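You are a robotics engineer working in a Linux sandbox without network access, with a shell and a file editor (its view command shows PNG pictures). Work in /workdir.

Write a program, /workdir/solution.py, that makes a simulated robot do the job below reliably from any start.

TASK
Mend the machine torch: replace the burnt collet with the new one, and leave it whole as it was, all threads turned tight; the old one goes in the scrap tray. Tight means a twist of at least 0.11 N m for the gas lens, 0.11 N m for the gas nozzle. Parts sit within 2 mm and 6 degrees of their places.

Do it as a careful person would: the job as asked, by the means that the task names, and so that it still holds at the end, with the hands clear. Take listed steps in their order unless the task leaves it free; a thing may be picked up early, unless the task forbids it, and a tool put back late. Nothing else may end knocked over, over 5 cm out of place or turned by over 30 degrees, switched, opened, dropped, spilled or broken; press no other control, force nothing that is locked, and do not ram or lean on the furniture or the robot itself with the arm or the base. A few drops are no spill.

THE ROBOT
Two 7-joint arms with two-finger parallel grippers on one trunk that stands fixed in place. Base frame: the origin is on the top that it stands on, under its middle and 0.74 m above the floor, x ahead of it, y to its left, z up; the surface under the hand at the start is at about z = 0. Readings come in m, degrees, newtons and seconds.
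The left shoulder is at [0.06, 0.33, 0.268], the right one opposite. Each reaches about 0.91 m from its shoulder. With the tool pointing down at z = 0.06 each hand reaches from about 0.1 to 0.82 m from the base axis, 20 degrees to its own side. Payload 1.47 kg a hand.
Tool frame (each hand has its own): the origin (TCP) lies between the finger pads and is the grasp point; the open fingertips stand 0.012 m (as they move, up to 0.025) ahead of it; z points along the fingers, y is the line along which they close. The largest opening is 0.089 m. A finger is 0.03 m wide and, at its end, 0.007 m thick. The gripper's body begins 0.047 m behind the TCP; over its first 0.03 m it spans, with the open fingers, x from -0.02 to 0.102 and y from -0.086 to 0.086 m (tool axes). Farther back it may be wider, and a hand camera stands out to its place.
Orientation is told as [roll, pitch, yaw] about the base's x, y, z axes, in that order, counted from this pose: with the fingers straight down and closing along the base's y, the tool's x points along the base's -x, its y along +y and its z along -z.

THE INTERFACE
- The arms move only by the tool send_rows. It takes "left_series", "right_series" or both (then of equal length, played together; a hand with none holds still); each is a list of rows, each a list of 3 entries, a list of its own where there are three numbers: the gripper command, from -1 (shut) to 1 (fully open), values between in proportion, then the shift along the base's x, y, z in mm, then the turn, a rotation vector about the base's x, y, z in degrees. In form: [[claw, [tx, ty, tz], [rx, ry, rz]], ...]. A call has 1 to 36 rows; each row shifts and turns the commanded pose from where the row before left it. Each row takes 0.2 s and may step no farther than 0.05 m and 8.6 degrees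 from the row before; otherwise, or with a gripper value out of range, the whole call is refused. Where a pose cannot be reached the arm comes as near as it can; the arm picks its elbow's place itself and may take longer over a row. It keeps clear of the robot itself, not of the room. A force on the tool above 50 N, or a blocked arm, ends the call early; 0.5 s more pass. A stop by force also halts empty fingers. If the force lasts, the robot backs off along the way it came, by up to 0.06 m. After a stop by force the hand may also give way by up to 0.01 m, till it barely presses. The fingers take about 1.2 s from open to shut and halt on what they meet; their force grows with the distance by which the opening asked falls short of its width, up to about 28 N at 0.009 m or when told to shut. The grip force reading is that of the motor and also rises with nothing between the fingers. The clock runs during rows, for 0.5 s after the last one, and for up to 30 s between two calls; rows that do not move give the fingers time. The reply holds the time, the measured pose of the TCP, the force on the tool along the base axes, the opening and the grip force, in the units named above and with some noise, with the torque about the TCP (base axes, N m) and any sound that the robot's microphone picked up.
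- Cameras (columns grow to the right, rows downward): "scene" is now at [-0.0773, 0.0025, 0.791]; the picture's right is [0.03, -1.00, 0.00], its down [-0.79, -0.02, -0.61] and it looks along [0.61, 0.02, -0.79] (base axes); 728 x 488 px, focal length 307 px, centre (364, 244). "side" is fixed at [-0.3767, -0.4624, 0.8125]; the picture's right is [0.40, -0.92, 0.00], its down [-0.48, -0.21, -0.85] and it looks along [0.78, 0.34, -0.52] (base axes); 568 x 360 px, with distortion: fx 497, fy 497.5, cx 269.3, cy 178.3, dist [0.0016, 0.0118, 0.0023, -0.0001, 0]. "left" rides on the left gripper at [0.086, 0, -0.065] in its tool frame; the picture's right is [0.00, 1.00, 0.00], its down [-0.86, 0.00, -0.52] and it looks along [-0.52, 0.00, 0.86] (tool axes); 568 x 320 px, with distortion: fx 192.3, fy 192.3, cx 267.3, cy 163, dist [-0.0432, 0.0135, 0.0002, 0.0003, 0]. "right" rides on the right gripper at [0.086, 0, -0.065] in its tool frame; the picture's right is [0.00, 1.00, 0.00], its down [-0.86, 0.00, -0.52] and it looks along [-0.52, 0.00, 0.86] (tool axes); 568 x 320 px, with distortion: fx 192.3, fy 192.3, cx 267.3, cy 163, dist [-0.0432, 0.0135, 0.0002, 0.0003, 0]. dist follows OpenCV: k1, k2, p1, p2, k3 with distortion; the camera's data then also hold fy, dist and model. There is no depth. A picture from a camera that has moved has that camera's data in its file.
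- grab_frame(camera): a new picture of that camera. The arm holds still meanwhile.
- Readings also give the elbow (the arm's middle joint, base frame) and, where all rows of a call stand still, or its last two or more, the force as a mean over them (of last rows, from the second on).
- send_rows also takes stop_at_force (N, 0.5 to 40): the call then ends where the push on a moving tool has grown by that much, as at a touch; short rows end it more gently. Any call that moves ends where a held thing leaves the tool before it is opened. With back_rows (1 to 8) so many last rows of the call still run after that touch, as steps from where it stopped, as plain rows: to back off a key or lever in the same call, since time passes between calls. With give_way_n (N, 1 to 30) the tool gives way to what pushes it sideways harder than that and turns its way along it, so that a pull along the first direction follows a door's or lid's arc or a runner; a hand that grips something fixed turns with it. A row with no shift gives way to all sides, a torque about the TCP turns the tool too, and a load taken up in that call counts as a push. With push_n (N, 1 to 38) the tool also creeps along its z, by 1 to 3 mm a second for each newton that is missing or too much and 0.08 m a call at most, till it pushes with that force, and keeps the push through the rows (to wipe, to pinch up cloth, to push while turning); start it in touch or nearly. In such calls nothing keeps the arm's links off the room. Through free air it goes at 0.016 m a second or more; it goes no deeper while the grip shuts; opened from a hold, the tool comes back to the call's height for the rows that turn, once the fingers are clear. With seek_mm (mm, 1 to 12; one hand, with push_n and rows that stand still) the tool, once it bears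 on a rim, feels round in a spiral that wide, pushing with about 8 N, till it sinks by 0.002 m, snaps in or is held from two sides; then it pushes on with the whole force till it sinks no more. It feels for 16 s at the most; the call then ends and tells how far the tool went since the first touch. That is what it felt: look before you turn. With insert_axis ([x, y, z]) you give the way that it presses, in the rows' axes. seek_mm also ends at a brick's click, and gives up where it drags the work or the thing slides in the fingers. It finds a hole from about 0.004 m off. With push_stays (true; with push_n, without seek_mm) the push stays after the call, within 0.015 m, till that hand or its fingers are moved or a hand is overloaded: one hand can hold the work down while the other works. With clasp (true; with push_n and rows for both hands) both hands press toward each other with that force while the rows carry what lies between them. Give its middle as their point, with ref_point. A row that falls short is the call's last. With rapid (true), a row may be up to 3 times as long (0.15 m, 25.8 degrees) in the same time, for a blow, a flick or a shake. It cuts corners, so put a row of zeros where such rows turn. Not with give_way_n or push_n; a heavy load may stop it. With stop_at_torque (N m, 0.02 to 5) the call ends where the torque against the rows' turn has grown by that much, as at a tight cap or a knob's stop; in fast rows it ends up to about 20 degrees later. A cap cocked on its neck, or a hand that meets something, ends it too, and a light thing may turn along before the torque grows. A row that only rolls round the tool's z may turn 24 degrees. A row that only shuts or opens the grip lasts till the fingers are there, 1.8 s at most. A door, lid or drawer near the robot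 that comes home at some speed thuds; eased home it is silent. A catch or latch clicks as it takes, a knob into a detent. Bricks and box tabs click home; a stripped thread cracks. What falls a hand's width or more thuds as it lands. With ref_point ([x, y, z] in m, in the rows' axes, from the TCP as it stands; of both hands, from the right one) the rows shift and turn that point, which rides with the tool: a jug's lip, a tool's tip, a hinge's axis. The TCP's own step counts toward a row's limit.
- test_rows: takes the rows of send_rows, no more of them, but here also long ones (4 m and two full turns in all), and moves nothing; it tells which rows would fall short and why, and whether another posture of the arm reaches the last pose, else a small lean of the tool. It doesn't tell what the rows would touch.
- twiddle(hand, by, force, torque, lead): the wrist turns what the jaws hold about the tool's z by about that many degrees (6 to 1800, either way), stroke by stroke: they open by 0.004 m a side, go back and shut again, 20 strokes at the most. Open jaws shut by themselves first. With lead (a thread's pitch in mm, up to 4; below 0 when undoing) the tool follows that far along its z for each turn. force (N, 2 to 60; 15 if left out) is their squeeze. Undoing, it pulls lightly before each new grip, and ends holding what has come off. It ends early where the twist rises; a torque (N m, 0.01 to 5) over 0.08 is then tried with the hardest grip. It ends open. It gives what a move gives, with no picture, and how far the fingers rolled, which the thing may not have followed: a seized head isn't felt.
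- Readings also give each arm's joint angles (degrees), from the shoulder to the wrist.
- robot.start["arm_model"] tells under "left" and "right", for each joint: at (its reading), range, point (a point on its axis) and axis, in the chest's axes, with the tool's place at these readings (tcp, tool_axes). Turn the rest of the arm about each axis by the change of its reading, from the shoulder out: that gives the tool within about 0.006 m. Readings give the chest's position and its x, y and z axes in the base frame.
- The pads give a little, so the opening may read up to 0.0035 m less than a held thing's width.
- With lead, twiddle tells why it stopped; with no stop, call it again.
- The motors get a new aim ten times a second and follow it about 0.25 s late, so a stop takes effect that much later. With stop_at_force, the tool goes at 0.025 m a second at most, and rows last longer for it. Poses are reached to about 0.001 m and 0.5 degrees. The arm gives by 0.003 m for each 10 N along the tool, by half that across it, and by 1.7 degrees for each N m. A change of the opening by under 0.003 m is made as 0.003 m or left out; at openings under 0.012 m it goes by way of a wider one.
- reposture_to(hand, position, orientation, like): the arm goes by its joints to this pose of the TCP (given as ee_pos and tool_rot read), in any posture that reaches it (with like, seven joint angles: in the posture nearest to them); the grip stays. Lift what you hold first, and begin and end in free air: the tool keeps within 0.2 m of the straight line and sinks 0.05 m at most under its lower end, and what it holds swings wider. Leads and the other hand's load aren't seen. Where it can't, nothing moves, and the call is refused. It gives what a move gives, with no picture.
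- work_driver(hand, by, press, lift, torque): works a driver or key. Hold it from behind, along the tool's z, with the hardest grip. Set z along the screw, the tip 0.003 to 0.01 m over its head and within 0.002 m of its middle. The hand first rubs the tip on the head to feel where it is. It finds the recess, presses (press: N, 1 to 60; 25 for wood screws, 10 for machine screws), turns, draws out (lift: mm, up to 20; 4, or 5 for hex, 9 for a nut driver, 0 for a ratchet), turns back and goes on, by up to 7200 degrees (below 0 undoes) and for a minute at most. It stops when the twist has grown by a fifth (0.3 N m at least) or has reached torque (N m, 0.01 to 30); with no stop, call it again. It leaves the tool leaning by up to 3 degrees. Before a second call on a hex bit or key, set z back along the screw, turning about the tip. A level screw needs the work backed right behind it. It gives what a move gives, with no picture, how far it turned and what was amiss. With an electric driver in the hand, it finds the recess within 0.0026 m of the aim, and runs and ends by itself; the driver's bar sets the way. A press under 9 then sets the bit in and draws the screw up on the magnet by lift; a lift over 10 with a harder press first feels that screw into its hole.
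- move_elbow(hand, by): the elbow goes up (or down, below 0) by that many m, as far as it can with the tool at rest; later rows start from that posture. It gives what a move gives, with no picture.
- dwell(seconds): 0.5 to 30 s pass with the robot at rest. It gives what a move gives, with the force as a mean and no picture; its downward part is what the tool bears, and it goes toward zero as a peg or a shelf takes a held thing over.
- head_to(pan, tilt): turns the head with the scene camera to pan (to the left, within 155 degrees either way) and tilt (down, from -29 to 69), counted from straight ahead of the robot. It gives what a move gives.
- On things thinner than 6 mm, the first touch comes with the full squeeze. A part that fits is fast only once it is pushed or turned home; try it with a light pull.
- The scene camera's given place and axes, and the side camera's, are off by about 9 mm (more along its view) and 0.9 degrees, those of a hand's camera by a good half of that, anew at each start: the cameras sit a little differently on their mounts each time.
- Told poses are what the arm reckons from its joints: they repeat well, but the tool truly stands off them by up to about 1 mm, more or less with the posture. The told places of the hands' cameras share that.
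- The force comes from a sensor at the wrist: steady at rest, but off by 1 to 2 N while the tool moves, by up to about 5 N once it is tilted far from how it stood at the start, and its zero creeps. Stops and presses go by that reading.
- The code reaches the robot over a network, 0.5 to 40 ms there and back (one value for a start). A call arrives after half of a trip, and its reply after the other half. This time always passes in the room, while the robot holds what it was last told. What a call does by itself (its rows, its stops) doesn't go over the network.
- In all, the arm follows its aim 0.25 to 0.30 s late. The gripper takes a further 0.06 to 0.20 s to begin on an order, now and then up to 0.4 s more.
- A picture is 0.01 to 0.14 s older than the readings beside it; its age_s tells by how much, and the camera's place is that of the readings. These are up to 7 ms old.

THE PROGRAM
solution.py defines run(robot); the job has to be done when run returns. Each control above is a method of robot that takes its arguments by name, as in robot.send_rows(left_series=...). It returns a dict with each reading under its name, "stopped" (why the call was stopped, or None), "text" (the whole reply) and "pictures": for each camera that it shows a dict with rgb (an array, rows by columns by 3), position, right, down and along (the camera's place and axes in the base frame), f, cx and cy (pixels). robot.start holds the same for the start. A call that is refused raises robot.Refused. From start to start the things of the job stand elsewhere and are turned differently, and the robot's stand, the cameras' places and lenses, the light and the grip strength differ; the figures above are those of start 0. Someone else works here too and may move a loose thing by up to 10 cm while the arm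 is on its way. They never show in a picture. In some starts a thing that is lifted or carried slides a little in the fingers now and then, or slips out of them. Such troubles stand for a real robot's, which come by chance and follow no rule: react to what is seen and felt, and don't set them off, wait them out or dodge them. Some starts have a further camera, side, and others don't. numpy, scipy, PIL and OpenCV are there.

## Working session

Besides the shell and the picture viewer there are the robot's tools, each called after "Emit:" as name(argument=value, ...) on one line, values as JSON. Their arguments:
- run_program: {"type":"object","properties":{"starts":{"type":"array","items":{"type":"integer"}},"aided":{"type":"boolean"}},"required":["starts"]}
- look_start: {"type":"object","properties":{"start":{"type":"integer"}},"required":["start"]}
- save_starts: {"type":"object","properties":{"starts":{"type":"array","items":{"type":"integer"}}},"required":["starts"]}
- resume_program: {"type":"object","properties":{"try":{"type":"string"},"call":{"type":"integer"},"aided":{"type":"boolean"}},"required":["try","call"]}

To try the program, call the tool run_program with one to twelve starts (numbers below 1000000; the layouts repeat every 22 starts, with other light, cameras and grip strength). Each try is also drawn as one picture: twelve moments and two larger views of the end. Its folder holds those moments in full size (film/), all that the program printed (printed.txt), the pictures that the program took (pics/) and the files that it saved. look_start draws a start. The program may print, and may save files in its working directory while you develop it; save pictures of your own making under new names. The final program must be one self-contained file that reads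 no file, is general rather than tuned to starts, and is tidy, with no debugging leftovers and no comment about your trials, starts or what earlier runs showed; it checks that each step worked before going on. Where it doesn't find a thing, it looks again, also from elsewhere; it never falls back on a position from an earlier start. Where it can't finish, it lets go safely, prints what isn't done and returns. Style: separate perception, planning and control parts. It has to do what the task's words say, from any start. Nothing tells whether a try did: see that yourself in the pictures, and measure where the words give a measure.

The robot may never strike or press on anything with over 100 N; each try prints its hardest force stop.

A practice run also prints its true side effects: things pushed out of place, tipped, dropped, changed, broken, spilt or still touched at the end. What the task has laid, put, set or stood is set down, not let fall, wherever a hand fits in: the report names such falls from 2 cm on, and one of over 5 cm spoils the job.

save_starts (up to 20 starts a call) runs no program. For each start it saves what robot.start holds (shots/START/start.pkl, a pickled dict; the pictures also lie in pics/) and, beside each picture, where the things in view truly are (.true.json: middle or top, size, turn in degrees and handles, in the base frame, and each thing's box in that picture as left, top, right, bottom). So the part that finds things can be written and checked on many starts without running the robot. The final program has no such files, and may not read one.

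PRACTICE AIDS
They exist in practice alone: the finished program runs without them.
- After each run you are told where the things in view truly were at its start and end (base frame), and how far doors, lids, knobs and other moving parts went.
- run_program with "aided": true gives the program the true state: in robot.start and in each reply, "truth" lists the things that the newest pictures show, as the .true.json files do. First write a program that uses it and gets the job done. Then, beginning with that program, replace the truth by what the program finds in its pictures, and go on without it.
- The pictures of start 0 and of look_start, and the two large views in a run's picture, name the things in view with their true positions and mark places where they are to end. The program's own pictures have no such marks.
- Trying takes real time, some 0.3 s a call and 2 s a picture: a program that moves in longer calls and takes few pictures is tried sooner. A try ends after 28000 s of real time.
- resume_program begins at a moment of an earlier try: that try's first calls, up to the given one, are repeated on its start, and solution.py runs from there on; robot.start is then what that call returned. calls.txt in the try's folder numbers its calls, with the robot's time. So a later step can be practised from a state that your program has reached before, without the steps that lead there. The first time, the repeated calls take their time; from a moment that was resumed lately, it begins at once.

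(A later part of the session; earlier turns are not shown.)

```bash
cd /workdir && cat src/d_view* src/e_fit*
```

```text
# ----------------------------------------------------------------------------
# Perception
# ----------------------------------------------------------------------------

# For each colour: its hue, the tolerance of the hue, and the least and most saturation.
HUES = {"pink": (346, 14, 0.17, 0.55), "red": (2, 10, 0.4, 2), "copper": (22, 10, 0.3, 2),
        "brass": (42, 11, 0.3, 2), "blue": (216, 22, 0.3, 0.7), "navy": (218, 22, 0.58, 2)}


def balanced(rgb):
    """The picture scaled so that the grey bench, which fills most of it, is (1, 1, 1)."""
    image = np.asarray(rgb, np.float32)
    pixels = image[::3, ::3].reshape(-1, 3) + 1.0
    pixels = pixels[pixels.mean(1) > 0.5 * np.median(pixels.mean(1))]
    tint = pixels / pixels.mean(1, keepdims=True)
    grey = np.abs(tint - 1).max(1) < 0.2
    if np.count_nonzero(grey) > 100:
        pixels = pixels[grey & (tint[:, 2] >= np.median(tint[grey, 2]))]
    return image / np.median(pixels, axis=0)


def violet(image):
    """How much more violet each pixel is than its surroundings. It is nought on blue and on red."""
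    red, green, blue = cv2.split(cv2.GaussianBlur(image, (0, 0), 0.9))
    excess = np.maximum(blue - green - 2 * np.maximum(green - red, 0), 0)
    return cv2.morphologyEx(excess, cv2.MORPH_TOPHAT, np.ones((15, 15), np.uint8))


def colour_score(image, colour):
    """For each pixel of a balanced picture, a number that is over 0 where it has this colour."""
    smooth = cv2.GaussianBlur(image, (0, 0), 0.6)
    hue, saturation, value = cv2.split(cv2.cvtColor(smooth, cv2.COLOR_RGB2HSV))
    chroma = saturation * value
    if colour == "cream":
        red, green, blue = cv2.split(cv2.GaussianBlur(image, (0, 0), 0.9) + 0.02)
        tint = (np.minimum(red, green) - blue) / green + 0.07 * np.clip(value - 1.1, 0, 0.6)  # highlights pale
        return np.minimum.reduce([(tint - 0.045) / 0.03, (0.25 - saturation) / 0.1, (value - 0.5) / 0.2])
    if colour == "paper":  # cream, with whatever is printed on it
        score = colour_score(image, "cream")
        sheets = cv2.morphologyEx((score > 0).astype(np.uint8), cv2.MORPH_OPEN, np.ones((2, 2), np.uint8))
        borders, _ = cv2.findContours(sheets, cv2.RETR_EXTERNAL, cv2.CHAIN_APPROX_SIMPLE)
        return np.maximum(score, cv2.erode(cv2.drawContours(sheets, borders, -1, 1, cv2.FILLED), None) - 0.5)
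    if colour == "violet":
        return (violet(image) - 0.07) / 0.07
    if colour == "grey":
        return (0.2 - saturation) / 0.15
    if colour == "dark":
        return np.minimum((0.55 - value) / 0.2, (0.26 - chroma) / 0.08)
    if colour == "dim":  # narrow, and darker than what is round it
        red, _, blue = cv2.split(smooth)
        around = cv2.morphologyEx(red, cv2.MORPH_CLOSE, np.ones((13, 13), np.uint8))
        return np.minimum((0.8 - red / (around + 0.01)) / 0.2, (0.2 - red + blue) / 0.08)
    if colour == "wiry":  # narrow, and darker than what is round it or glinting
        red = smooth[..., 0]
        around = cv2.medianBlur(np.clip(100 * red, 0, 255).astype(np.uint8), 11) / np.float32(100)
        return (cv2.GaussianBlur(np.abs(red - around), (0, 0), 0.8) / (around + 0.2) - 0.05) / 0.08
    middle, tolerance, least, most = HUES[colour]
    score = np.minimum.reduce([(tolerance - np.abs(wrap(hue - middle))) / 5, (chroma - 0.09) / 0.06,
                               (saturation - least) / 0.15, (most - saturation) / 0.15])
    if colour == "brass":   # it is dark green where it mirrors the blue plate
        green = np.minimum.reduce([(55 - np.abs(hue - 100)) / 10, (chroma - 0.035) / 0.02,
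                                   (saturation - 0.14) / 0.06, (0.7 - value) / 0.2])
        return np.maximum(score, green)
    return score


class View:
    """A picture with its camera. `mount` is the camera's shift and turn from where it is told."""

    def __init__(self, picture, mount=None, own=()):
        self.image = balanced(picture["rgb"])
        axes = np.column_stack([picture["right"], picture["down"], picture["along"]])
        self.told = Pose(picture["position"], Rotation.from_matrix(axes).as_matrix())
        self.focal = np.array([picture["f"], picture.get("fy", picture["f"])])
        self.centre = np.array([picture["cx"], picture["cy"]])
        self.distortion = np.array(picture.get("dist", np.zeros(5)), float)
        self.own = list(own)
        self.masks = {}
        self.remount(np.zeros(6) if mount is None else mount)

    def remount(self, mount):
        self.camera = self.told * Pose(mount[:3], Rotation.from_rotvec(mount[3:]).as_matrix())

    def depth(self, points):
        return (np.asarray(points) - self.camera.place) @ self.camera.axes[:, 2]

    def project(self, points):
        local = (np.atleast_2d(points) - self.camera.place) @ self.camera.axes
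        flat = np.clip(local[:, :2] / np.maximum(local[:, 2:], 1e-3), -3, 3)
        x, y = flat.T
        k1, k2, p1, p2, k3 = self.distortion
        r2 = x * x + y * y
        swell = 1 + r2 * (k1 + r2 * (k2 + r2 * k3))
        bent = np.column_stack([x * swell + 2 * p1 * x * y + p2 * (r2 + 2 * x * x),
                                y * swell + 2 * p2 * x * y + p1 * (r2 + 2 * y * y)])
        return bent * self.focal + self.centre

    def rays(self, pixels):
        bent = (np.reshape(pixels, (-1, 1, 2)) - self.centre) / self.focal
        flat = cv2.undistortPoints(bent, np.eye(3), self.distortion).reshape(-1, 2)
        return np.column_stack([flat, np.ones(len(flat))]) @ self.camera.axes.T

    def lift(self, pixels, height):
        """Where the rays of these pixels meet the level plane at this height."""
        rays = self.rays(pixels)
        reach = (height - self.camera.place[2]) / np.minimum(rays[:, 2:], -1e-3)
        return self.camera.place + rays * reach

    def covers(self, pixels, margin=0):
        rows, columns = self.image.shape[:2]
        return np.all((pixels >= margin) & (pixels <= np.array([columns, rows]) - 1 - margin), axis=-1)

    def mask(self, colour):
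        """How much each pixel, from 0 to 1, is of this colour."""
        if colour not in self.masks:
            self.masks[colour] = np.clip(colour_score(self.image, colour) + 0.5, 0, 1).astype(np.float32)
        return self.masks[colour]

    def blobs(self, colour):
        """The middle and the area of each patch of this colour."""
        _, _, sizes, middles = cv2.connectedComponentsWithStats((self.mask(colour) > 0.5).astype(np.uint8))
        return [(middle, area) for middle, area in zip(middles[1:], sizes[1:, cv2.CC_STAT_AREA]) if area > 3]

    def stencil(self, pieces, window):
        """The part of each pixel that these pieces cover, within (left, top, right, bottom)."""
        left, top, right, bottom = window
        if not pieces:
            return np.zeros((bottom - top, right - left), np.float32)
        fine = 3 if (right - left) * (bottom - top) < 10000 else 1
        sheet = np.zeros(((bottom - top) * fine, (right - left) * fine), np.uint8)
        for piece in pieces:
            piece = piece[self.depth(piece) > 0.01]
            if len(piece) > 2:
                pixels = (self.project(piece) - (left, top) + 0.5) * fine - 0.5
                corners = np.round(np.clip(pixels, -2e4, 2e4) * 16).astype(np.int32)
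                cv2.fillConvexPoly(sheet, cv2.convexHull(corners), 255, shift=4)
        return cv2.resize(sheet, (right - left, bottom - top), interpolation=cv2.INTER_AREA) / np.float32(255)

    def window(self, pieces, margin, whole=False):
        """The rectangle round these pieces, `whole` or cut to the picture; None if they are out of it."""
        points = np.vstack(pieces)
        if self.depth(points).min() < 0.01:
            return None
        pixels, size = self.project(points), np.array(self.image.shape[1::-1])
        low, high = np.floor(pixels.min(0) - margin).astype(int), np.ceil(pixels.max(0) + margin).astype(int)
        if np.any(np.minimum(high, size) - np.maximum(low, 0) < 3):
            return None
        border = size // 4 if whole else 0
        return (*np.maximum(low, -border), *np.minimum(high, size + border))

    def showing(self, thing, pose, window):
        """The thing's pieces, placed, if any of it may fall in this window."""
        pieces = placed(thing.shape, pose)
        pixels = self.project(np.vstack(pieces))
        return pieces if np.all(pixels.max(0) > window[:2]) and np.all(pixels.min(0) < window[2:]) else []


def sample(image, pixels, blend=cv2.INTER_CUBIC):
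    """The image's values at a two-dimensional array of pixel positions."""
    pixels = pixels.astype(np.float32)
    return cv2.remap(image, pixels[..., 0], pixels[..., 1], blend, borderMode=cv2.BORDER_REPLICATE)


def crop(image, window):
    """This rectangle of the image, with zeros where it reaches beyond it."""
    left, top, right, bottom = window
    shift = np.float32([[1, 0, -left], [0, 1, -top]])
    return cv2.warpAffine(image, shift, (int(right - left), int(bottom - top)), flags=cv2.INTER_NEAREST)


def pieces_of(things):
    return [piece for thing, pose in things.items() for piece in placed(thing.shape, pose)]


def patches_of(thing):
    """Its (colour, pieces) pairs, with the flat marks last."""
    return [*thing.painted.items(), *thing.marks.items()]


def hiding(view, piece, others):
    """Those of the other pieces that may hide some of this one from the camera, which is above them all."""
    away = (piece.mean(0) - view.camera.place) * (1, 1, 0)
    low, high, far = piece.min(0), piece.max(0), (piece @ away).max()

    def enclosed(other):
        return np.all(other.max(0) < high - 0.002) and np.all(other.min(0)[:2] > low[:2] + 0.002)

    return [other for other in others
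            if other[:, 2].max() > low[2] + 0.0005 and (other @ away).min() < far and not enclosed(other)]


def uncovered(view, cuts, covers, window):
    """These (piece, stencil) pairs, less what the covers hide of each."""
    return [(piece, cut * (1 - view.stencil(hiding(view, piece, covers), window))) for piece, cut in cuts]


def unlike(thing, pieces, pose):
    """The thing's pieces other than these, placed."""
    return placed([piece for piece in thing.shape if not any(piece is own for own in pieces)], pose)


def likeness(view, thing, pose, others, slack=0.0):
    """How well the thing's colours fill its silhouette and end there, within `slack` of this pose.

    Returns the likeness from 0 to 1, the weight that it deserves, and where the thing fits best.
    """
    middle = pose(thing.middle)
    depth = view.depth(middle)
    reach = int(np.ceil(slack * view.focal[0] / max(depth, 0.05)))
    frame = view.window(placed(thing.shape, pose), 4, whole=True)
    if frame is None or not view.covers(view.project(middle)[0], -reach - 10):
        return 0.0, 0.0, pose
    wide = np.add(frame, (-reach, -reach, reach, reach))
    inside = crop(np.ones(view.image.shape[:2], np.float32), wide)
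    neighbours = [piece for other in others.items() for piece in view.showing(*other, wide)]
    scores, weights = [], []
    for colour, pieces in patches_of(thing):
        alike = [piece for other, at in others.items() for piece in placed(other.painted.get(colour, ()), at)]
        free = inside * (1 - view.stencil(view.own + alike, wide))
        whole = [(piece, view.stencil([piece], frame)) for piece in placed(pieces, pose)]
        whole = uncovered(view, whole, unlike(thing, pieces, pose), frame)
        drawn = np.max([cut for _, cut in uncovered(view, whole, neighbours, frame)], axis=0)
        around, seen = cv2.dilate(drawn, np.ones((7, 7), np.uint8)), crop(view.mask(colour), wide) * free
        shared, due, found = (cv2.matchTemplate(a, b, cv2.TM_CCORR)
                              for a, b in ((seen, drawn), (free, drawn), (seen, around)))
        scores.append(shared / (due + found - shared + 1.0))
        weights.append(np.sqrt(np.clip(due, 0, 400)) * (1.0 if not weights else 0.5))
        if len(weights) == 1:
            shown = due / (np.max([cut for _, cut in whole], axis=0).sum() + 1e-6)
    total = np.sum(weights, axis=0) + 1e-6
    score = np.sum(np.multiply(scores, weights), axis=0) / total
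    offsets = np.hypot(*(np.indices(score.shape) - reach)) / max(reach, 1)
    row, column = np.unravel_index(np.argmax(score * np.minimum(2 * shown, 1) - 0.05 * offsets), score.shape)
    best = view.lift(view.project(middle) + (column - reach, row - reach), middle[2])[0]
    weight = weights[0][row, column] / 20 * np.clip(2 * shown[row, column] - 0.4, 0, 1)
    return float(score[row, column]), float(weight), pose.shifted(best - middle)


def within(pixels, hull, margin):
    """Which pixels lie in this convex polygon, grown by the margin."""
    edges = np.roll(hull, -1, 0) - hull
    normals = np.column_stack([edges[:, 1], -edges[:, 0]])
    normals /= np.linalg.norm(normals, axis=1, keepdims=True) + 1e-9
    return np.all(pixels @ normals.T - (hull * normals).sum(1) < margin, axis=1)


def hull_of(view, piece):
    pixels = view.project(piece)
    order = cv2.convexHull(pixels.astype(np.float32), returnPoints=False)[:, 0]
    return order, pixels[order]


def outline(view, shape, pose, others):
    """Points on the shape's visible outline, in its own frame, and their normals in the picture."""
    pieces = placed(shape, pose)
    if view.window(pieces, 0) is None:
        return np.zeros((0, 3)), np.zeros((0, 2))
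    hulls = [hull_of(view, piece) for piece in pieces]
    points, normals = [], []
    for piece, there, (order, hull) in zip(shape, pieces, hulls):
        edges = np.roll(hull, -1, 0) - hull
        lengths = np.linalg.norm(edges, axis=1) + 1e-9
        ends = np.cumsum(lengths)
        stations = np.arange(0.5, ends[-1], max(1.0, ends[-1] / 160))
        k = np.searchsorted(ends, stations)
        share = (1 - (ends[k] - stations) / lengths[k])[:, None]
        spots = piece[order[k]] * (1 - share) + piece[np.roll(order, -1)[k]] * share
        facing = np.column_stack([edges[k, 1], -edges[k, 0]]) / lengths[k, None]
        pixels = view.project(pose(spots))
        shown = view.covers(pixels, 4)
        for _, other in hulls:
            if other is not hull:
                shown &= ~within(pixels + 0.7 * facing, other, 0.0)
        for cover in hiding(view, there, others) + view.own:
            if view.window([cover], 2) is not None:
                shown &= ~within(pixels + facing, hull_of(view, cover)[1], 1.0)
        points.append(spots[shown])
        normals.append(facing[shown])
    return np.vstack(points), np.vstack(normals)


def edge_offsets(view, colour, pixels, normals, reach):
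    """How far along each normal the colour's edge lies, and whether there is one."""
    steps = np.arange(-reach - 2.0, reach + 2.01, 0.25)
    lines = pixels[:, None] + steps[:, None] * normals[:, None]
    strength = sample(view.mask(colour), lines)
    if reach > 2:
        profile, least = strength, 0.3
    else:
        colours = sample(view.image, lines)
        contrast = colours[:, np.abs(steps + 2) < 1].mean(1) - colours[:, np.abs(steps - 2) < 1].mean(1)
        contrast /= np.linalg.norm(contrast, axis=1, keepdims=True) + 1e-6
        profile, least = (colours * contrast[:, None]).sum(2), 0.08
    fall = profile[:, :-6] - profile[:, 6:]
    middles = steps[3:-3]
    best = np.argmax(fall * (np.abs(middles) <= reach) * (1 - 0.4 * (middles / reach) ** 2), axis=1)
    best = np.clip(best, 1, len(middles) - 2)
    rows = np.arange(len(best))
    before, peak, after = fall[rows, best - 1], fall[rows, best], fall[rows, best + 1]
    nudge = np.clip(0.5 * (before - after) / np.minimum(before - 2 * peak + after, -1e-6), -1, 1)
    inside = strength[rows, np.maximum(best - 4, 0)]
    return middles[best] + 0.25 * nudge, (peak > least) & (inside > 0.3)


def fit_outline(views, thing, pose_from, spread, others, reaches, mount_from=None):
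    """The unknowns that lay a thing's outline on the edges in the views, and the share of it that found one.

    `pose_from` makes the thing's pose from the unknowns, and `mount_from` the cameras' mount;
    `spread` is how far each unknown may stray from zero.
    """
    spread, patches, neighbours = np.array(spread, float), patches_of(thing), pieces_of(others)
    state = np.zeros(len(spread) + len(patches))  # the unknowns, then how much blur swells each patch

    def settle(state):
        unknowns = spread * state[:len(spread)]
        for view in views if mount_from else ():
            view.remount(mount_from(unknowns))
        return unknowns, pose_from(unknowns)

    def misses(state, matches):
        pose = settle(state)[1]
        return np.concatenate([((view.project(pose(points)) - edges) * normals).sum(1) + 0.5 * state[len(spread) + k]
                               for view, k, points, normals, edges in matches])

    share = 0.0
    for reach in reaches:
        pose, matches, total = settle(state)[1], [], 0
        for k, (colour, shape) in enumerate(patches):
            covers = neighbours + unlike(thing, shape, pose)
            for view in views:
                points, normals = outline(view, shape, pose, covers)
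                if len(points):
                    pixels = view.project(pose(points))
                    offsets, found = edge_offsets(view, colour, pixels, normals, reach)
                    edges = pixels + offsets[:, None] * normals
                    matches.append((view, k, points[found], normals[found], edges[found]))
                    total += len(points)
        if sum(len(match[2]) for match in matches) < 10:
            return settle(state)[0], 0.0

        def cost(state):
            gaps = misses(state, matches) / (0.2 * reach)
            return np.concatenate([np.sign(gaps) * np.sqrt(np.log1p(gaps ** 2)), state])

        state = least_squares(cost, state, method="lm", max_nfev=12 * (len(state) + 1)).x
        share = np.count_nonzero(np.abs(misses(state, matches)) < 0.7) / total
    return settle(state)[0], share
```

```bash
cd /workdir && cat src/f1* src/f2* src/f3*
```

```text
def finger_pieces(tool, opening):
    """The fingers and their links, as the hand's own camera sees them."""
    tip = 0.0255 - 0.013 * (opening / 0.0887) ** 2

    def slab(side, half, near, far, *backs):
        return block((-half, half), side * (opening / 2 + np.array([near, far])), tip - np.array(backs))

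    return [tool(piece) for side in (-1, 1) for piece in (
        slab(side, 0.0125, 0, 0.007, 0, 0.02), slab(side, 0.0145, 0, 0.0125, 0.019, 0.045),
        np.vstack([slab(side, 0.015, 0.002, 0.014, 0.04), slab(side, 0.02, 0.002, 0.034, 0.075)]))]


def agreement(views, thing, pose, others, slack):
    """The likeness over all the views that show the thing, and the pose that they agree on."""
    scores, weights, poses = zip(*(likeness(view, thing, pose, others, slack) for view in views))
    say = np.multiply(weights, np.power(scores, 4)) / np.square([view.depth(pose.place) for view in views]) + 1e-9
    place = np.average([found.place for found in poses], axis=0, weights=say)
    return float(np.dot(scores, weights) / (np.sum(weights) + 0.02)), Pose(place, pose.axes)


def find(views, thing, others, near, radius, plausible=None, least=0.55):
    """Where on the bench the thing stands within the radius; None if it isn't seen."""
    rests = [Pose.level(0, 0, 0, yaw) for yaw in range(0, int(thing.symmetry) or 1, 10)]
    size, guesses, settled = np.sqrt(thing.areas.sum()), [], []
    for view in views:
        for pixel, area in view.blobs(thing.colour):
            spot = view.lift(pixel, thing.middle[2])[0]
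            due = (size * view.focal[0] / max(view.depth(spot), 0.03)) ** 2
            if apart(spot, near) > radius or not 0.2 < area / due < 4:
                continue
            if any(apart(spot, other) < 0.3 * size for other in settled):
                continue
            for slack in (0.3 * size, 0.1 * size):
                poses = filter(plausible, (rest.shifted((spot - rest(thing.middle)) * (1, 1, 0)) for rest in rests))
                score, _, pose = max((likeness(view, thing, pose, others, slack) for pose in poses),
                                     key=lambda result: result[0] * min(3 * result[1], 1), default=(0, 0, None))
                if score < least - 0.15:
                    break
                spot = pose(thing.middle)
            else:
                guesses.append(pose)
                settled += [spot] if score > 0.75 else []
    results = [agreement(views, thing, pose, others, 0.008) for pose in guesses]
    score, pose = max(results, key=lambda result: result[0], default=(0.0, None))
    return pose if score > least else None


NEAR, FAR = (3, 1.5, 1.5), (7, 4, 2, 1.5)      # how many pixels away edges are looked for, round by round


def measure(views, thing, pose, frame, spread, others, reaches=NEAR):
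    """A thing's pose fitted to its outline, and the share of that found.

    `spread` is how far the given pose may be off: three shifts and three turns along the axes of `frame`.
    """
    spread = np.array(spread, float)

    def pose_from(unknowns):
        change = np.zeros(6)
        change[spread > 0] = unknowns
        nudge = Pose(change[:3], Rotation.from_rotvec(change[3:], degrees=True).as_matrix())
        return frame * nudge * frame.inverse() * pose

    unknowns, share = fit_outline(views, thing, pose_from, spread[spread > 0], others, reaches)
    return pose_from(unknowns), share


def outlined(views, thing, pose, others):
    """The share of its outline that the views show of a thing with this pose."""
    return measure(views, thing, pose, pose, (0.0005, 0.0005, 0.0005, 0, 0, 0), others)[1]


def locate(views, thing, pose, others):
    """The best of several fits of a thing that rests on its ground near this pose, and its share."""
    spread = (0.005, 0.005, 0, 0, 0, 4.0 if thing.symmetry or not upright(pose) else 0)
    return max((measure(views, thing, start, Pose(start(thing.middle)), spread, others, reaches)
                for start in (pose, agreement(views, thing, pose, others, 0.015)[1]) for reaches in (NEAR, FAR)),
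               key=lambda fit: fit[1])


def calibrate(views, thing, pose, others):
    """A hand camera's mount and a thing's pose, from views all round it; also the share of its outline found."""
    def pose_from(unknowns):
        return Pose.level(*pose.place[:2] + unknowns[6:8], 0, pose.yaw + unknowns[8])

    spread = [0.006] * 3 + [0.012] * 3 + [0.01, 0.01, 4.0]
    unknowns, share = fit_outline(views, thing, pose_from, spread, others, (7, 5, *NEAR), lambda values: values[:6])
    return unknowns[:6], pose_from(unknowns), share


def sighting_mount(view, seen, true):
    """The camera's turn that makes a point which it puts at `seen` lie in the direction of `true`."""
    a, b = view.told.inverse()([seen, true])
    return np.concatenate([np.zeros(3), np.cross(a, b) / np.linalg.norm(a) / np.linalg.norm(b)])


def band_ray(view, expected):
    """The direction in which the held electrode's violet band is seen near this place; None if it isn't."""
    column, row = view.project(expected)[0].astype(int)
    window = (column - 12, row - 24, column + 13, row + 25)
    strength = crop(violet(view.image), window)
    rows, columns = np.indices(strength.shape)
    nearness = np.exp(-((rows - 24) / 24) ** 2 - ((columns - 12) / 6) ** 2)
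    peak = np.unravel_index(np.argmax(strength * nearness), strength.shape)
    if strength[peak] * nearness[peak] < 0.04:
        return None
    weights = np.maximum(strength - 0.4 * strength[peak], 0) * (np.hypot(rows - peak[0], columns - peak[1]) < 5)
    return view.rays(np.add(window[:2], [np.average(index, weights=weights) for index in (columns, rows)]))[0]


def onto_ray(view, ray, frame, spread):
    """The likeliest shift, along the frame's axes and with this spread on each, that puts its origin on the ray."""
    start, way = frame.inverse()(view.camera.place) / spread, ray @ frame.axes / spread
    return spread * (start - way * (start @ way) / (way @ way))


def electrode_in_hand(view, pose, tool, pressed):
    """The held electrode's pose, by its band. When it is pressed, it tips about the fingertips."""
    frame = Pose.level(*pose(BAND), tool.yaw)
    ray = band_ray(view, frame.place)
    if ray is None:
        return pose
    shift, slide = (onto_ray(view, ray, frame, np.array(spread)) for spread in ((4, 3, 1), (1, 8, 12)))
    if pressed:
        pivot = pose((0, 0, pose.inverse()(tool((0, 0, FINGER_REACH)))[2]))
        return Pose(pivot, swung(frame.place - pivot, frame(shift) - pivot)) * pose.shifted(-pivot)
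    return pose.shifted(frame.axes @ (slide if abs(shift[0]) > 0.0018 and slide[2] < 0 else shift))


def part_in_hand(view, part, pose, tool, pressed, others):
    """The pose of any other held part, by its outline."""
    frame = Pose.level(*pose((0, 0, part.pinch)), tool.yaw)
    ahead, _, above = (view.camera.place - pose(part.middle)) @ frame.axes
    slope = ahead / max(above, 0.01)    # the shift that looks like a unit of slide

    def fit(start, shift=0.0, slide=0.0, lean=0.0):
        fitted, share = measure([view], part, start, frame, (shift, 0.0007, slide, 0, lean, 0), others, (4, 2, 1.5))
        return (fitted, share) if share > 0.35 else (pose, 0.0)

    slid, share = pose, 0.0
    if slope > 0.35:
        slid, share = max((fit(pose.raised(-slide), slide=0.005) for slide in (0, 0.005, 0.010, 0.015)),
                          key=lambda result: result[1] + 4 * (result[0].place[2] - pose.place[2]))
    shift, lean = slope * (pose.place[2] - slid.place[2]), 0.0 if part.thread else 3.0
    shifted, rival = fit(pose.shifted(shift * frame.axes[:, 0]), shift=0.001, lean=lean * pressed)
    if slope < 2 and (shift < 0.0012 or rival > share + 0.15):
        return shifted
    return fit(slid, slide=0.002, lean=lean)[0] if lean else slid


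def evidence(view, colour, others):
    """For each pixel, from -1 to 1, how much it tells of a thing of this colour that is none of the others."""
    window = (0, 0, *view.image.shape[1::-1])
    alike = [pose(piece) for other, pose in others.items()
             for piece in (other.shape if other is LEAFLET or isinstance(other, Part)
                           else (*other.painted.get(colour, ()), *other.plain))]
    unsure = cv2.dilate(view.stencil(view.own + alike, window), np.ones((5, 5), np.uint8))
    hidden = view.stencil([piece for other in others.items() for piece in view.showing(*other, window)], window)
    return np.pad(((1 - unsure) * np.maximum(2 * view.mask(colour) - 1, 0.7 * hidden - 1))[1:-1, 1:-1], 1)


def read(view, image, points):
    """The image's values where a two-dimensional array of points falls in the view."""
    pixels = view.project(points.reshape(-1, 3)).reshape(*points.shape[:-1], 2)
    return sample(image, pixels, cv2.INTER_LINEAR)


def sightings(views, thing, others):
    """The (vote, place) pairs at which the views agree on a patch of the thing's colour, the likeliest first."""
    size, found, spots = np.sqrt(thing.areas.sum()), [], []
    ball = 0.3 * size * np.vstack([np.eye(3), -np.eye(3), np.zeros(3)])
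    signs = [(view, np.maximum(evidence(view, thing.colour, others), 0)) for view in views]
    for view, sign in signs:
        _, _, stats, middles = cv2.connectedComponentsWithStats((sign > 0.1).astype(np.uint8))
        for pixel, area in zip(middles[1:], stats[1:, cv2.CC_STAT_AREA]):
            ray = np.vstack([view.lift(pixel, height) for height in np.arange(0.002, 0.15, 0.002)])
            if 0.1 < area / (size * view.focal[0] / max(view.depth(ray[5]), 0.03)) ** 2 < 4:
                votes = np.mean([read(*other, ray[:, None] + ball).mean(1) for other in signs], axis=0)
                votes *= 1 - 2 * ray[:, 2]
                found.append((votes.max(), np.average(ray, axis=0, weights=votes.astype(float) ** 8 + 1e-30)))
    for vote, spot in sorted(found, key=lambda entry: -entry[0]):
        if all(np.linalg.norm(spot - other) > 0.015 for _, other in spots):
            spots.append((vote, spot))
    return spots


class Hunt:
    """A random search for the pose, however turned, in which a thing near a spot best covers its colours."""

    def __init__(self, views, thing, spot, others):
        self.views, self.thing, self.spot = views, thing, spot
        self.signs = {colour: [evidence(view, colour, others) for view in views] for colour in thing.skin}
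        self.neighbours = [(other, pose.inverse()) for other, pose in others.items()
                           if other.distance(pose.inverse()([spot])) < 0.07]
        self.chance = np.random.default_rng(0)

    def cover(self, middles, turns):
        """For each pose: the area in view that covers the right colour less the rest, and all of that area."""
        axes, covered, whole = turns.as_matrix().transpose(0, 2, 1), 0.0, 0.0
        for colour, (points, normals) in self.thing.skin.items():
            points, normals = middles[:, None] + (points - self.thing.middle) @ axes, normals @ axes
            sunk = np.zeros(points[:, ::8].shape[:2], bool)
            for other, inward in self.neighbours:
                sunk |= other.distance(inward(points[:, ::8].reshape(-1, 3))).reshape(sunk.shape) < -0.0015
            for view, sign in zip(self.views, self.signs[colour]):
                toward = view.camera.place - self.spot
                facing = np.maximum(normals @ toward / np.linalg.norm(toward), 0)
                covered += (facing * read(view, sign, points)).sum(1) - 8 * sunk.sum(1)
                whole += facing.sum(1)
        return covered, whole

    def score(self, pose):
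        return float(np.divide(*self.cover(pose([self.thing.middle]), Rotation.from_matrix([pose.axes])))[0])

    def best(self, count=2400):
        """Starts from many poses. Round by round, the better ones found families of poses ever nearer to them."""
        corners, size = np.vstack(self.thing.shape) - self.thing.middle, 1
        middles, turns = np.tile(self.spot, (count, 1)), Rotation.from_quat(self.chance.normal(size=(count, 4)))
        for stage in range(12):
            middles[:, 2] = np.maximum(middles[:, 2], -(corners @ turns.as_matrix()[:, 2].T).min(0) - 0.001)
            families = self.cover(middles, turns)[0].reshape(-1, size)
            kept = np.argsort(-families.max(1))[:max(300 >> stage // 2, 12)]
            founders, size = kept * size + families.argmax(1)[kept], count // len(kept)
            parents, reach = np.repeat(founders, size), 0.8 ** stage * np.tile(np.linspace(0, 1, size), len(kept))
            shifts, spins = self.chance.normal(size=(2, len(parents), 3)) * reach[:, None]
            middles, turns = middles[parents] + 0.005 * shifts, Rotation.from_rotvec(0.3 * spins) * turns[parents]
        return Pose(middles[0], turns[0].as_matrix()) * Pose(-self.thing.middle)


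def bare(part):
    """The part as it looks when all of it is in the open."""
    return BARE_ELECTRODE if part is ELECTRODE else part


def fallen_pose(views, part, spot, world):
    """The pose of a part that has come to rest near this spot, flat or leaning, and a score of up to 1."""
    others = world.without(part)
    hunt, options = Hunt(views, bare(part), spot, others), []
    spread = (0.002, 0.002, 0.002, 5, 5, 5 if part.symmetry else 0)
    for _ in range(3):
        free = hunt.best()
        middle = free(part.middle)
        flat = part.at_rest((*middle[:2], GROUNDS[world.bearer(middle)]), part.levelled(free, part.attitudes))
        fits = [(free, 0.0), (flat, 0.0)] if part is ELECTRODE else [
            measure(views, part, free, Pose(middle, free.axes), spread, others), locate(views, part, flat, others)]
        options += [(hunt.score(pose) + share + favour, pose) for (pose, share), favour in zip(fits, (0, 0.15))]
    pose = max(options, key=lambda option: option[0])[1]
    return pose.raised(max(-part.bottom(pose), 0)), hunt.score(pose)


ORIGINAL_PARTS = (OLD_COLLET, ELECTRODE, LENS, NOZZLE, GUIDE)


class Eyes:
    """Takes the pictures, and keeps the world and the grips in line with them."""

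    def __init__(self, robot, world):
        self.robot, self.world, self.mounts = robot, world, {}
        self.overview = None

    def view(self, camera, own=()):
        return View(self.robot.grab_frame(camera=camera)["pictures"][camera], self.mounts.get(camera), own)

    def hand(self, arm):
        own = finger_pieces(arm.tool, arm.opening)
        return self.view(arm.side, own)

    def scene(self, place):
        tilt = np.degrees(np.arctan2(0.8, np.hypot(*place[:2]) + 0.08))
        self.robot.head_to(pan=heading(place), tilt=float(min(tilt, 68)))
        return self.view("scene")

    def find_torch(self):
        """Looks about with the head till it sees the torch, whose place is then known to a few centimetres."""
        whole = torch_with({part: Pose(part.seat) for part in ORIGINAL_PARTS})
        for bearing in (0, 45, -45, 90, -90):
            torch = Pose(turn("z", bearing) @ (0.5, 0, 0))
            for _ in range(2):
                self.overview = self.scene(torch.place)
                leaflet = find([self.overview], LEAFLET, {}, (0, 0), 1.1)
                torch = find([self.overview], whole, {LEAFLET: leaflet} if leaflet else {}, (0, 0), 1.0, least=0.5)
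                if torch is None:
                    break
            else:
                self.world.update({TORCH: torch, **{part: torch * Pose(part.seat) for part in ORIGINAL_PARTS}})
                self.find_loose([self.overview], LEAFLET, torch.place, 0.7)
                return
        raise Trouble("the torch is nowhere to be seen")

    def calibrate(self, side, views):
        """Finds how this hand's camera sits on its mount, and tells whether that worked."""
        fitted, rough = self.world.fitted(), self.world[TORCH]
        torch, others = torch_with(fitted), self.world.without(TORCH, *fitted)
        pose = rough if self.mounts else find(views, torch, others, rough.place, 0.08, least=0.5)
        if pose is None:
            return False
        mount, pose, share = calibrate(views, torch, pose, others)
        if share < 0.55:
            return False
        if not self.mounts:
            self.mounts["scene"] = sighting_mount(self.overview, rough(torch.middle), pose(torch.middle))
            self.overview.remount(self.mounts["scene"])
        self.mounts[side] = mount
        self.world.move(TORCH, pose)
        return True

    def find_loose(self, views, thing, near, radius, held=None, least=0.55):
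        """Looks for a thing that stands on the bench, and tells whether it is found."""
        others = {**self.world.without(thing, *self.world.riders(thing)), **(held or {})}

        def faces_the_work(pose):
            return pose.inverse()(self.world[TORCH].place)[1] < 0

        pose = find(views, thing, others, near, radius, faces_the_work if thing is LEAFLET else None, least)
        if pose is None:
            return False
        pose = locate(views, thing, pose, others)[0]
        if thing is HOLDER:
            pose = max(pose, pose * Pose.level(0, 0, 0, 180),
                       key=lambda option: agreement(views, thing, option, others, 0.004)[0])
        elif thing in self.world and thing.symmetry == 180 and abs(wrap(pose.yaw - self.world[thing].yaw)) > 90:
            pose = pose * Pose.level(0, 0, 0, 180)
        self.world.move(thing, pose)
        return True

    def leads(self, views, part, centre):
        """The spots round this centre at which a closer look may find the part."""
        spots = [pose(part.middle) for pose in self.world.sockets(part) if apart(pose.place, centre) < 0.08]
        spots += [spot for vote, spot in sightings(views, bare(part), self.world.without(part))
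                  if vote > 0.2 and apart(spot, centre) < 0.35][:5]
        return [*spots[:3], np.array([*centre[:2], 0.002]), *spots[3:]]

    def sighted(self, views, part, spot):
        """Yields the poses in which the part is seen near this spot, in a socket or however it has fallen."""
        others = self.world.without(part)
        poses = [pose for pose in self.world.sockets(part) if apart(pose.place, spot) < 0.03]
        poses += [self.leaning(views)[0] for pose in poses if self.world.socket(pose) is HOLDER]
        score, pose = max(((agreement(views, part, pose, others, 0.002)[0] + outlined(views, part, pose, others), pose)
                           for pose in poses), key=lambda option: option[0], default=(0.0, None))
        if score > 0.68:
            yield pose
        for place in [place for vote, place in sightings(views, bare(part), others)
                      if vote > 0.5 and apart(place, spot) < 0.1][:3]:
            pose, score = fallen_pose(views, part, place, self.world)
            if score > 0.2 and (part is ELECTRODE or outlined(views, part, pose, others) > 0.33):
                yield pose

    def find_part(self, views, part, spot, plausible):
        """Looks for a part near this spot, and tells whether it is found."""
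        for pose in filter(plausible, self.sighted(views, part, spot)):
            self.world[part] = pose
            return True
        return False

    def misses(self, view, thing, held=None):
        """Whether the view shows the thing's place with neither its colours nor its outline."""
        others, pose = {**self.world.without(thing), **(held or {})}, self.world[thing]
        if thing is LENS and self.world.socket(pose):   # one view can't tell it from the brass under it
            return False
        thing = thing if upright(pose) else bare(thing)
        score, weight, _ = likeness(view, thing, pose, others, 0.005)
        return weight > 0.15 and score < 0.35 and outlined([view], thing, pose, others) < 0.55

    def track(self, view, held=None):
        """Follows the things on the bench that someone has moved, and tells whether there are any."""
        moved = False
        for thing, pose in self.world.without(TORCH, LEAFLET).items():
            if upright(pose) and pose.place[2] < 0.002 and self.misses(view, thing, held):
                moved |= self.find_loose([view], thing, pose(thing.middle), 0.13, held, 0.65)
        return moved

    def refine(self, views, thing, held=None):
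        """Fits the place of a thing, or of the torch with what is on it, to these close views."""
        pose, parts = self.world[thing], self.world.fitted() if thing is TORCH else {}
        others = {**self.world.without(thing, *parts), **(held or {})}
        if thing is TORCH:
            pose, share = measure(views, torch_with(parts), pose, pose, (0.0015, 0.0015, 0, 0, 0, 0.5), others)
        else:
            pose, share = locate(views, thing, pose, others)
        if share > 0.35:
            self.world.move(thing, pose)
        return share > 0.35

    def leaning(self, views):
        """The pose of the electrode as it leans in the holder's hole, and the share of its outline found."""
        hole = self.world.small_hole()
        return measure(views, ELECTRODE, hole, hole.raised(HOLE_DEPTH / 2), (0.0003, 0.0003, 0, 3, 3, 0),
                       self.world.without(ELECTRODE), FAR)

    def measure_lean(self, views):
        """Notes how the electrode leans in the holder's hole, and tells whether it is there."""
        self.world[ELECTRODE], share = self.leaning(views)
        return share > 0.35

    def check_grip(self, arm, view, pressed=False):
        """Corrects the grip by the picture. A part that has been `pressed` on something may lean.

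        One picture can't tell a slide down from a shift toward the camera,
        so only a change that is too large for a shift counts as a slide.
        """
        pose = arm.tool * arm.grip
        found = (electrode_in_hand(view, pose, arm.tool, pressed) if arm.load is ELECTRODE
                 else part_in_hand(view, arm.load, pose, arm.tool, pressed, self.world))
        arm.grip = arm.tool.inverse() * found
```

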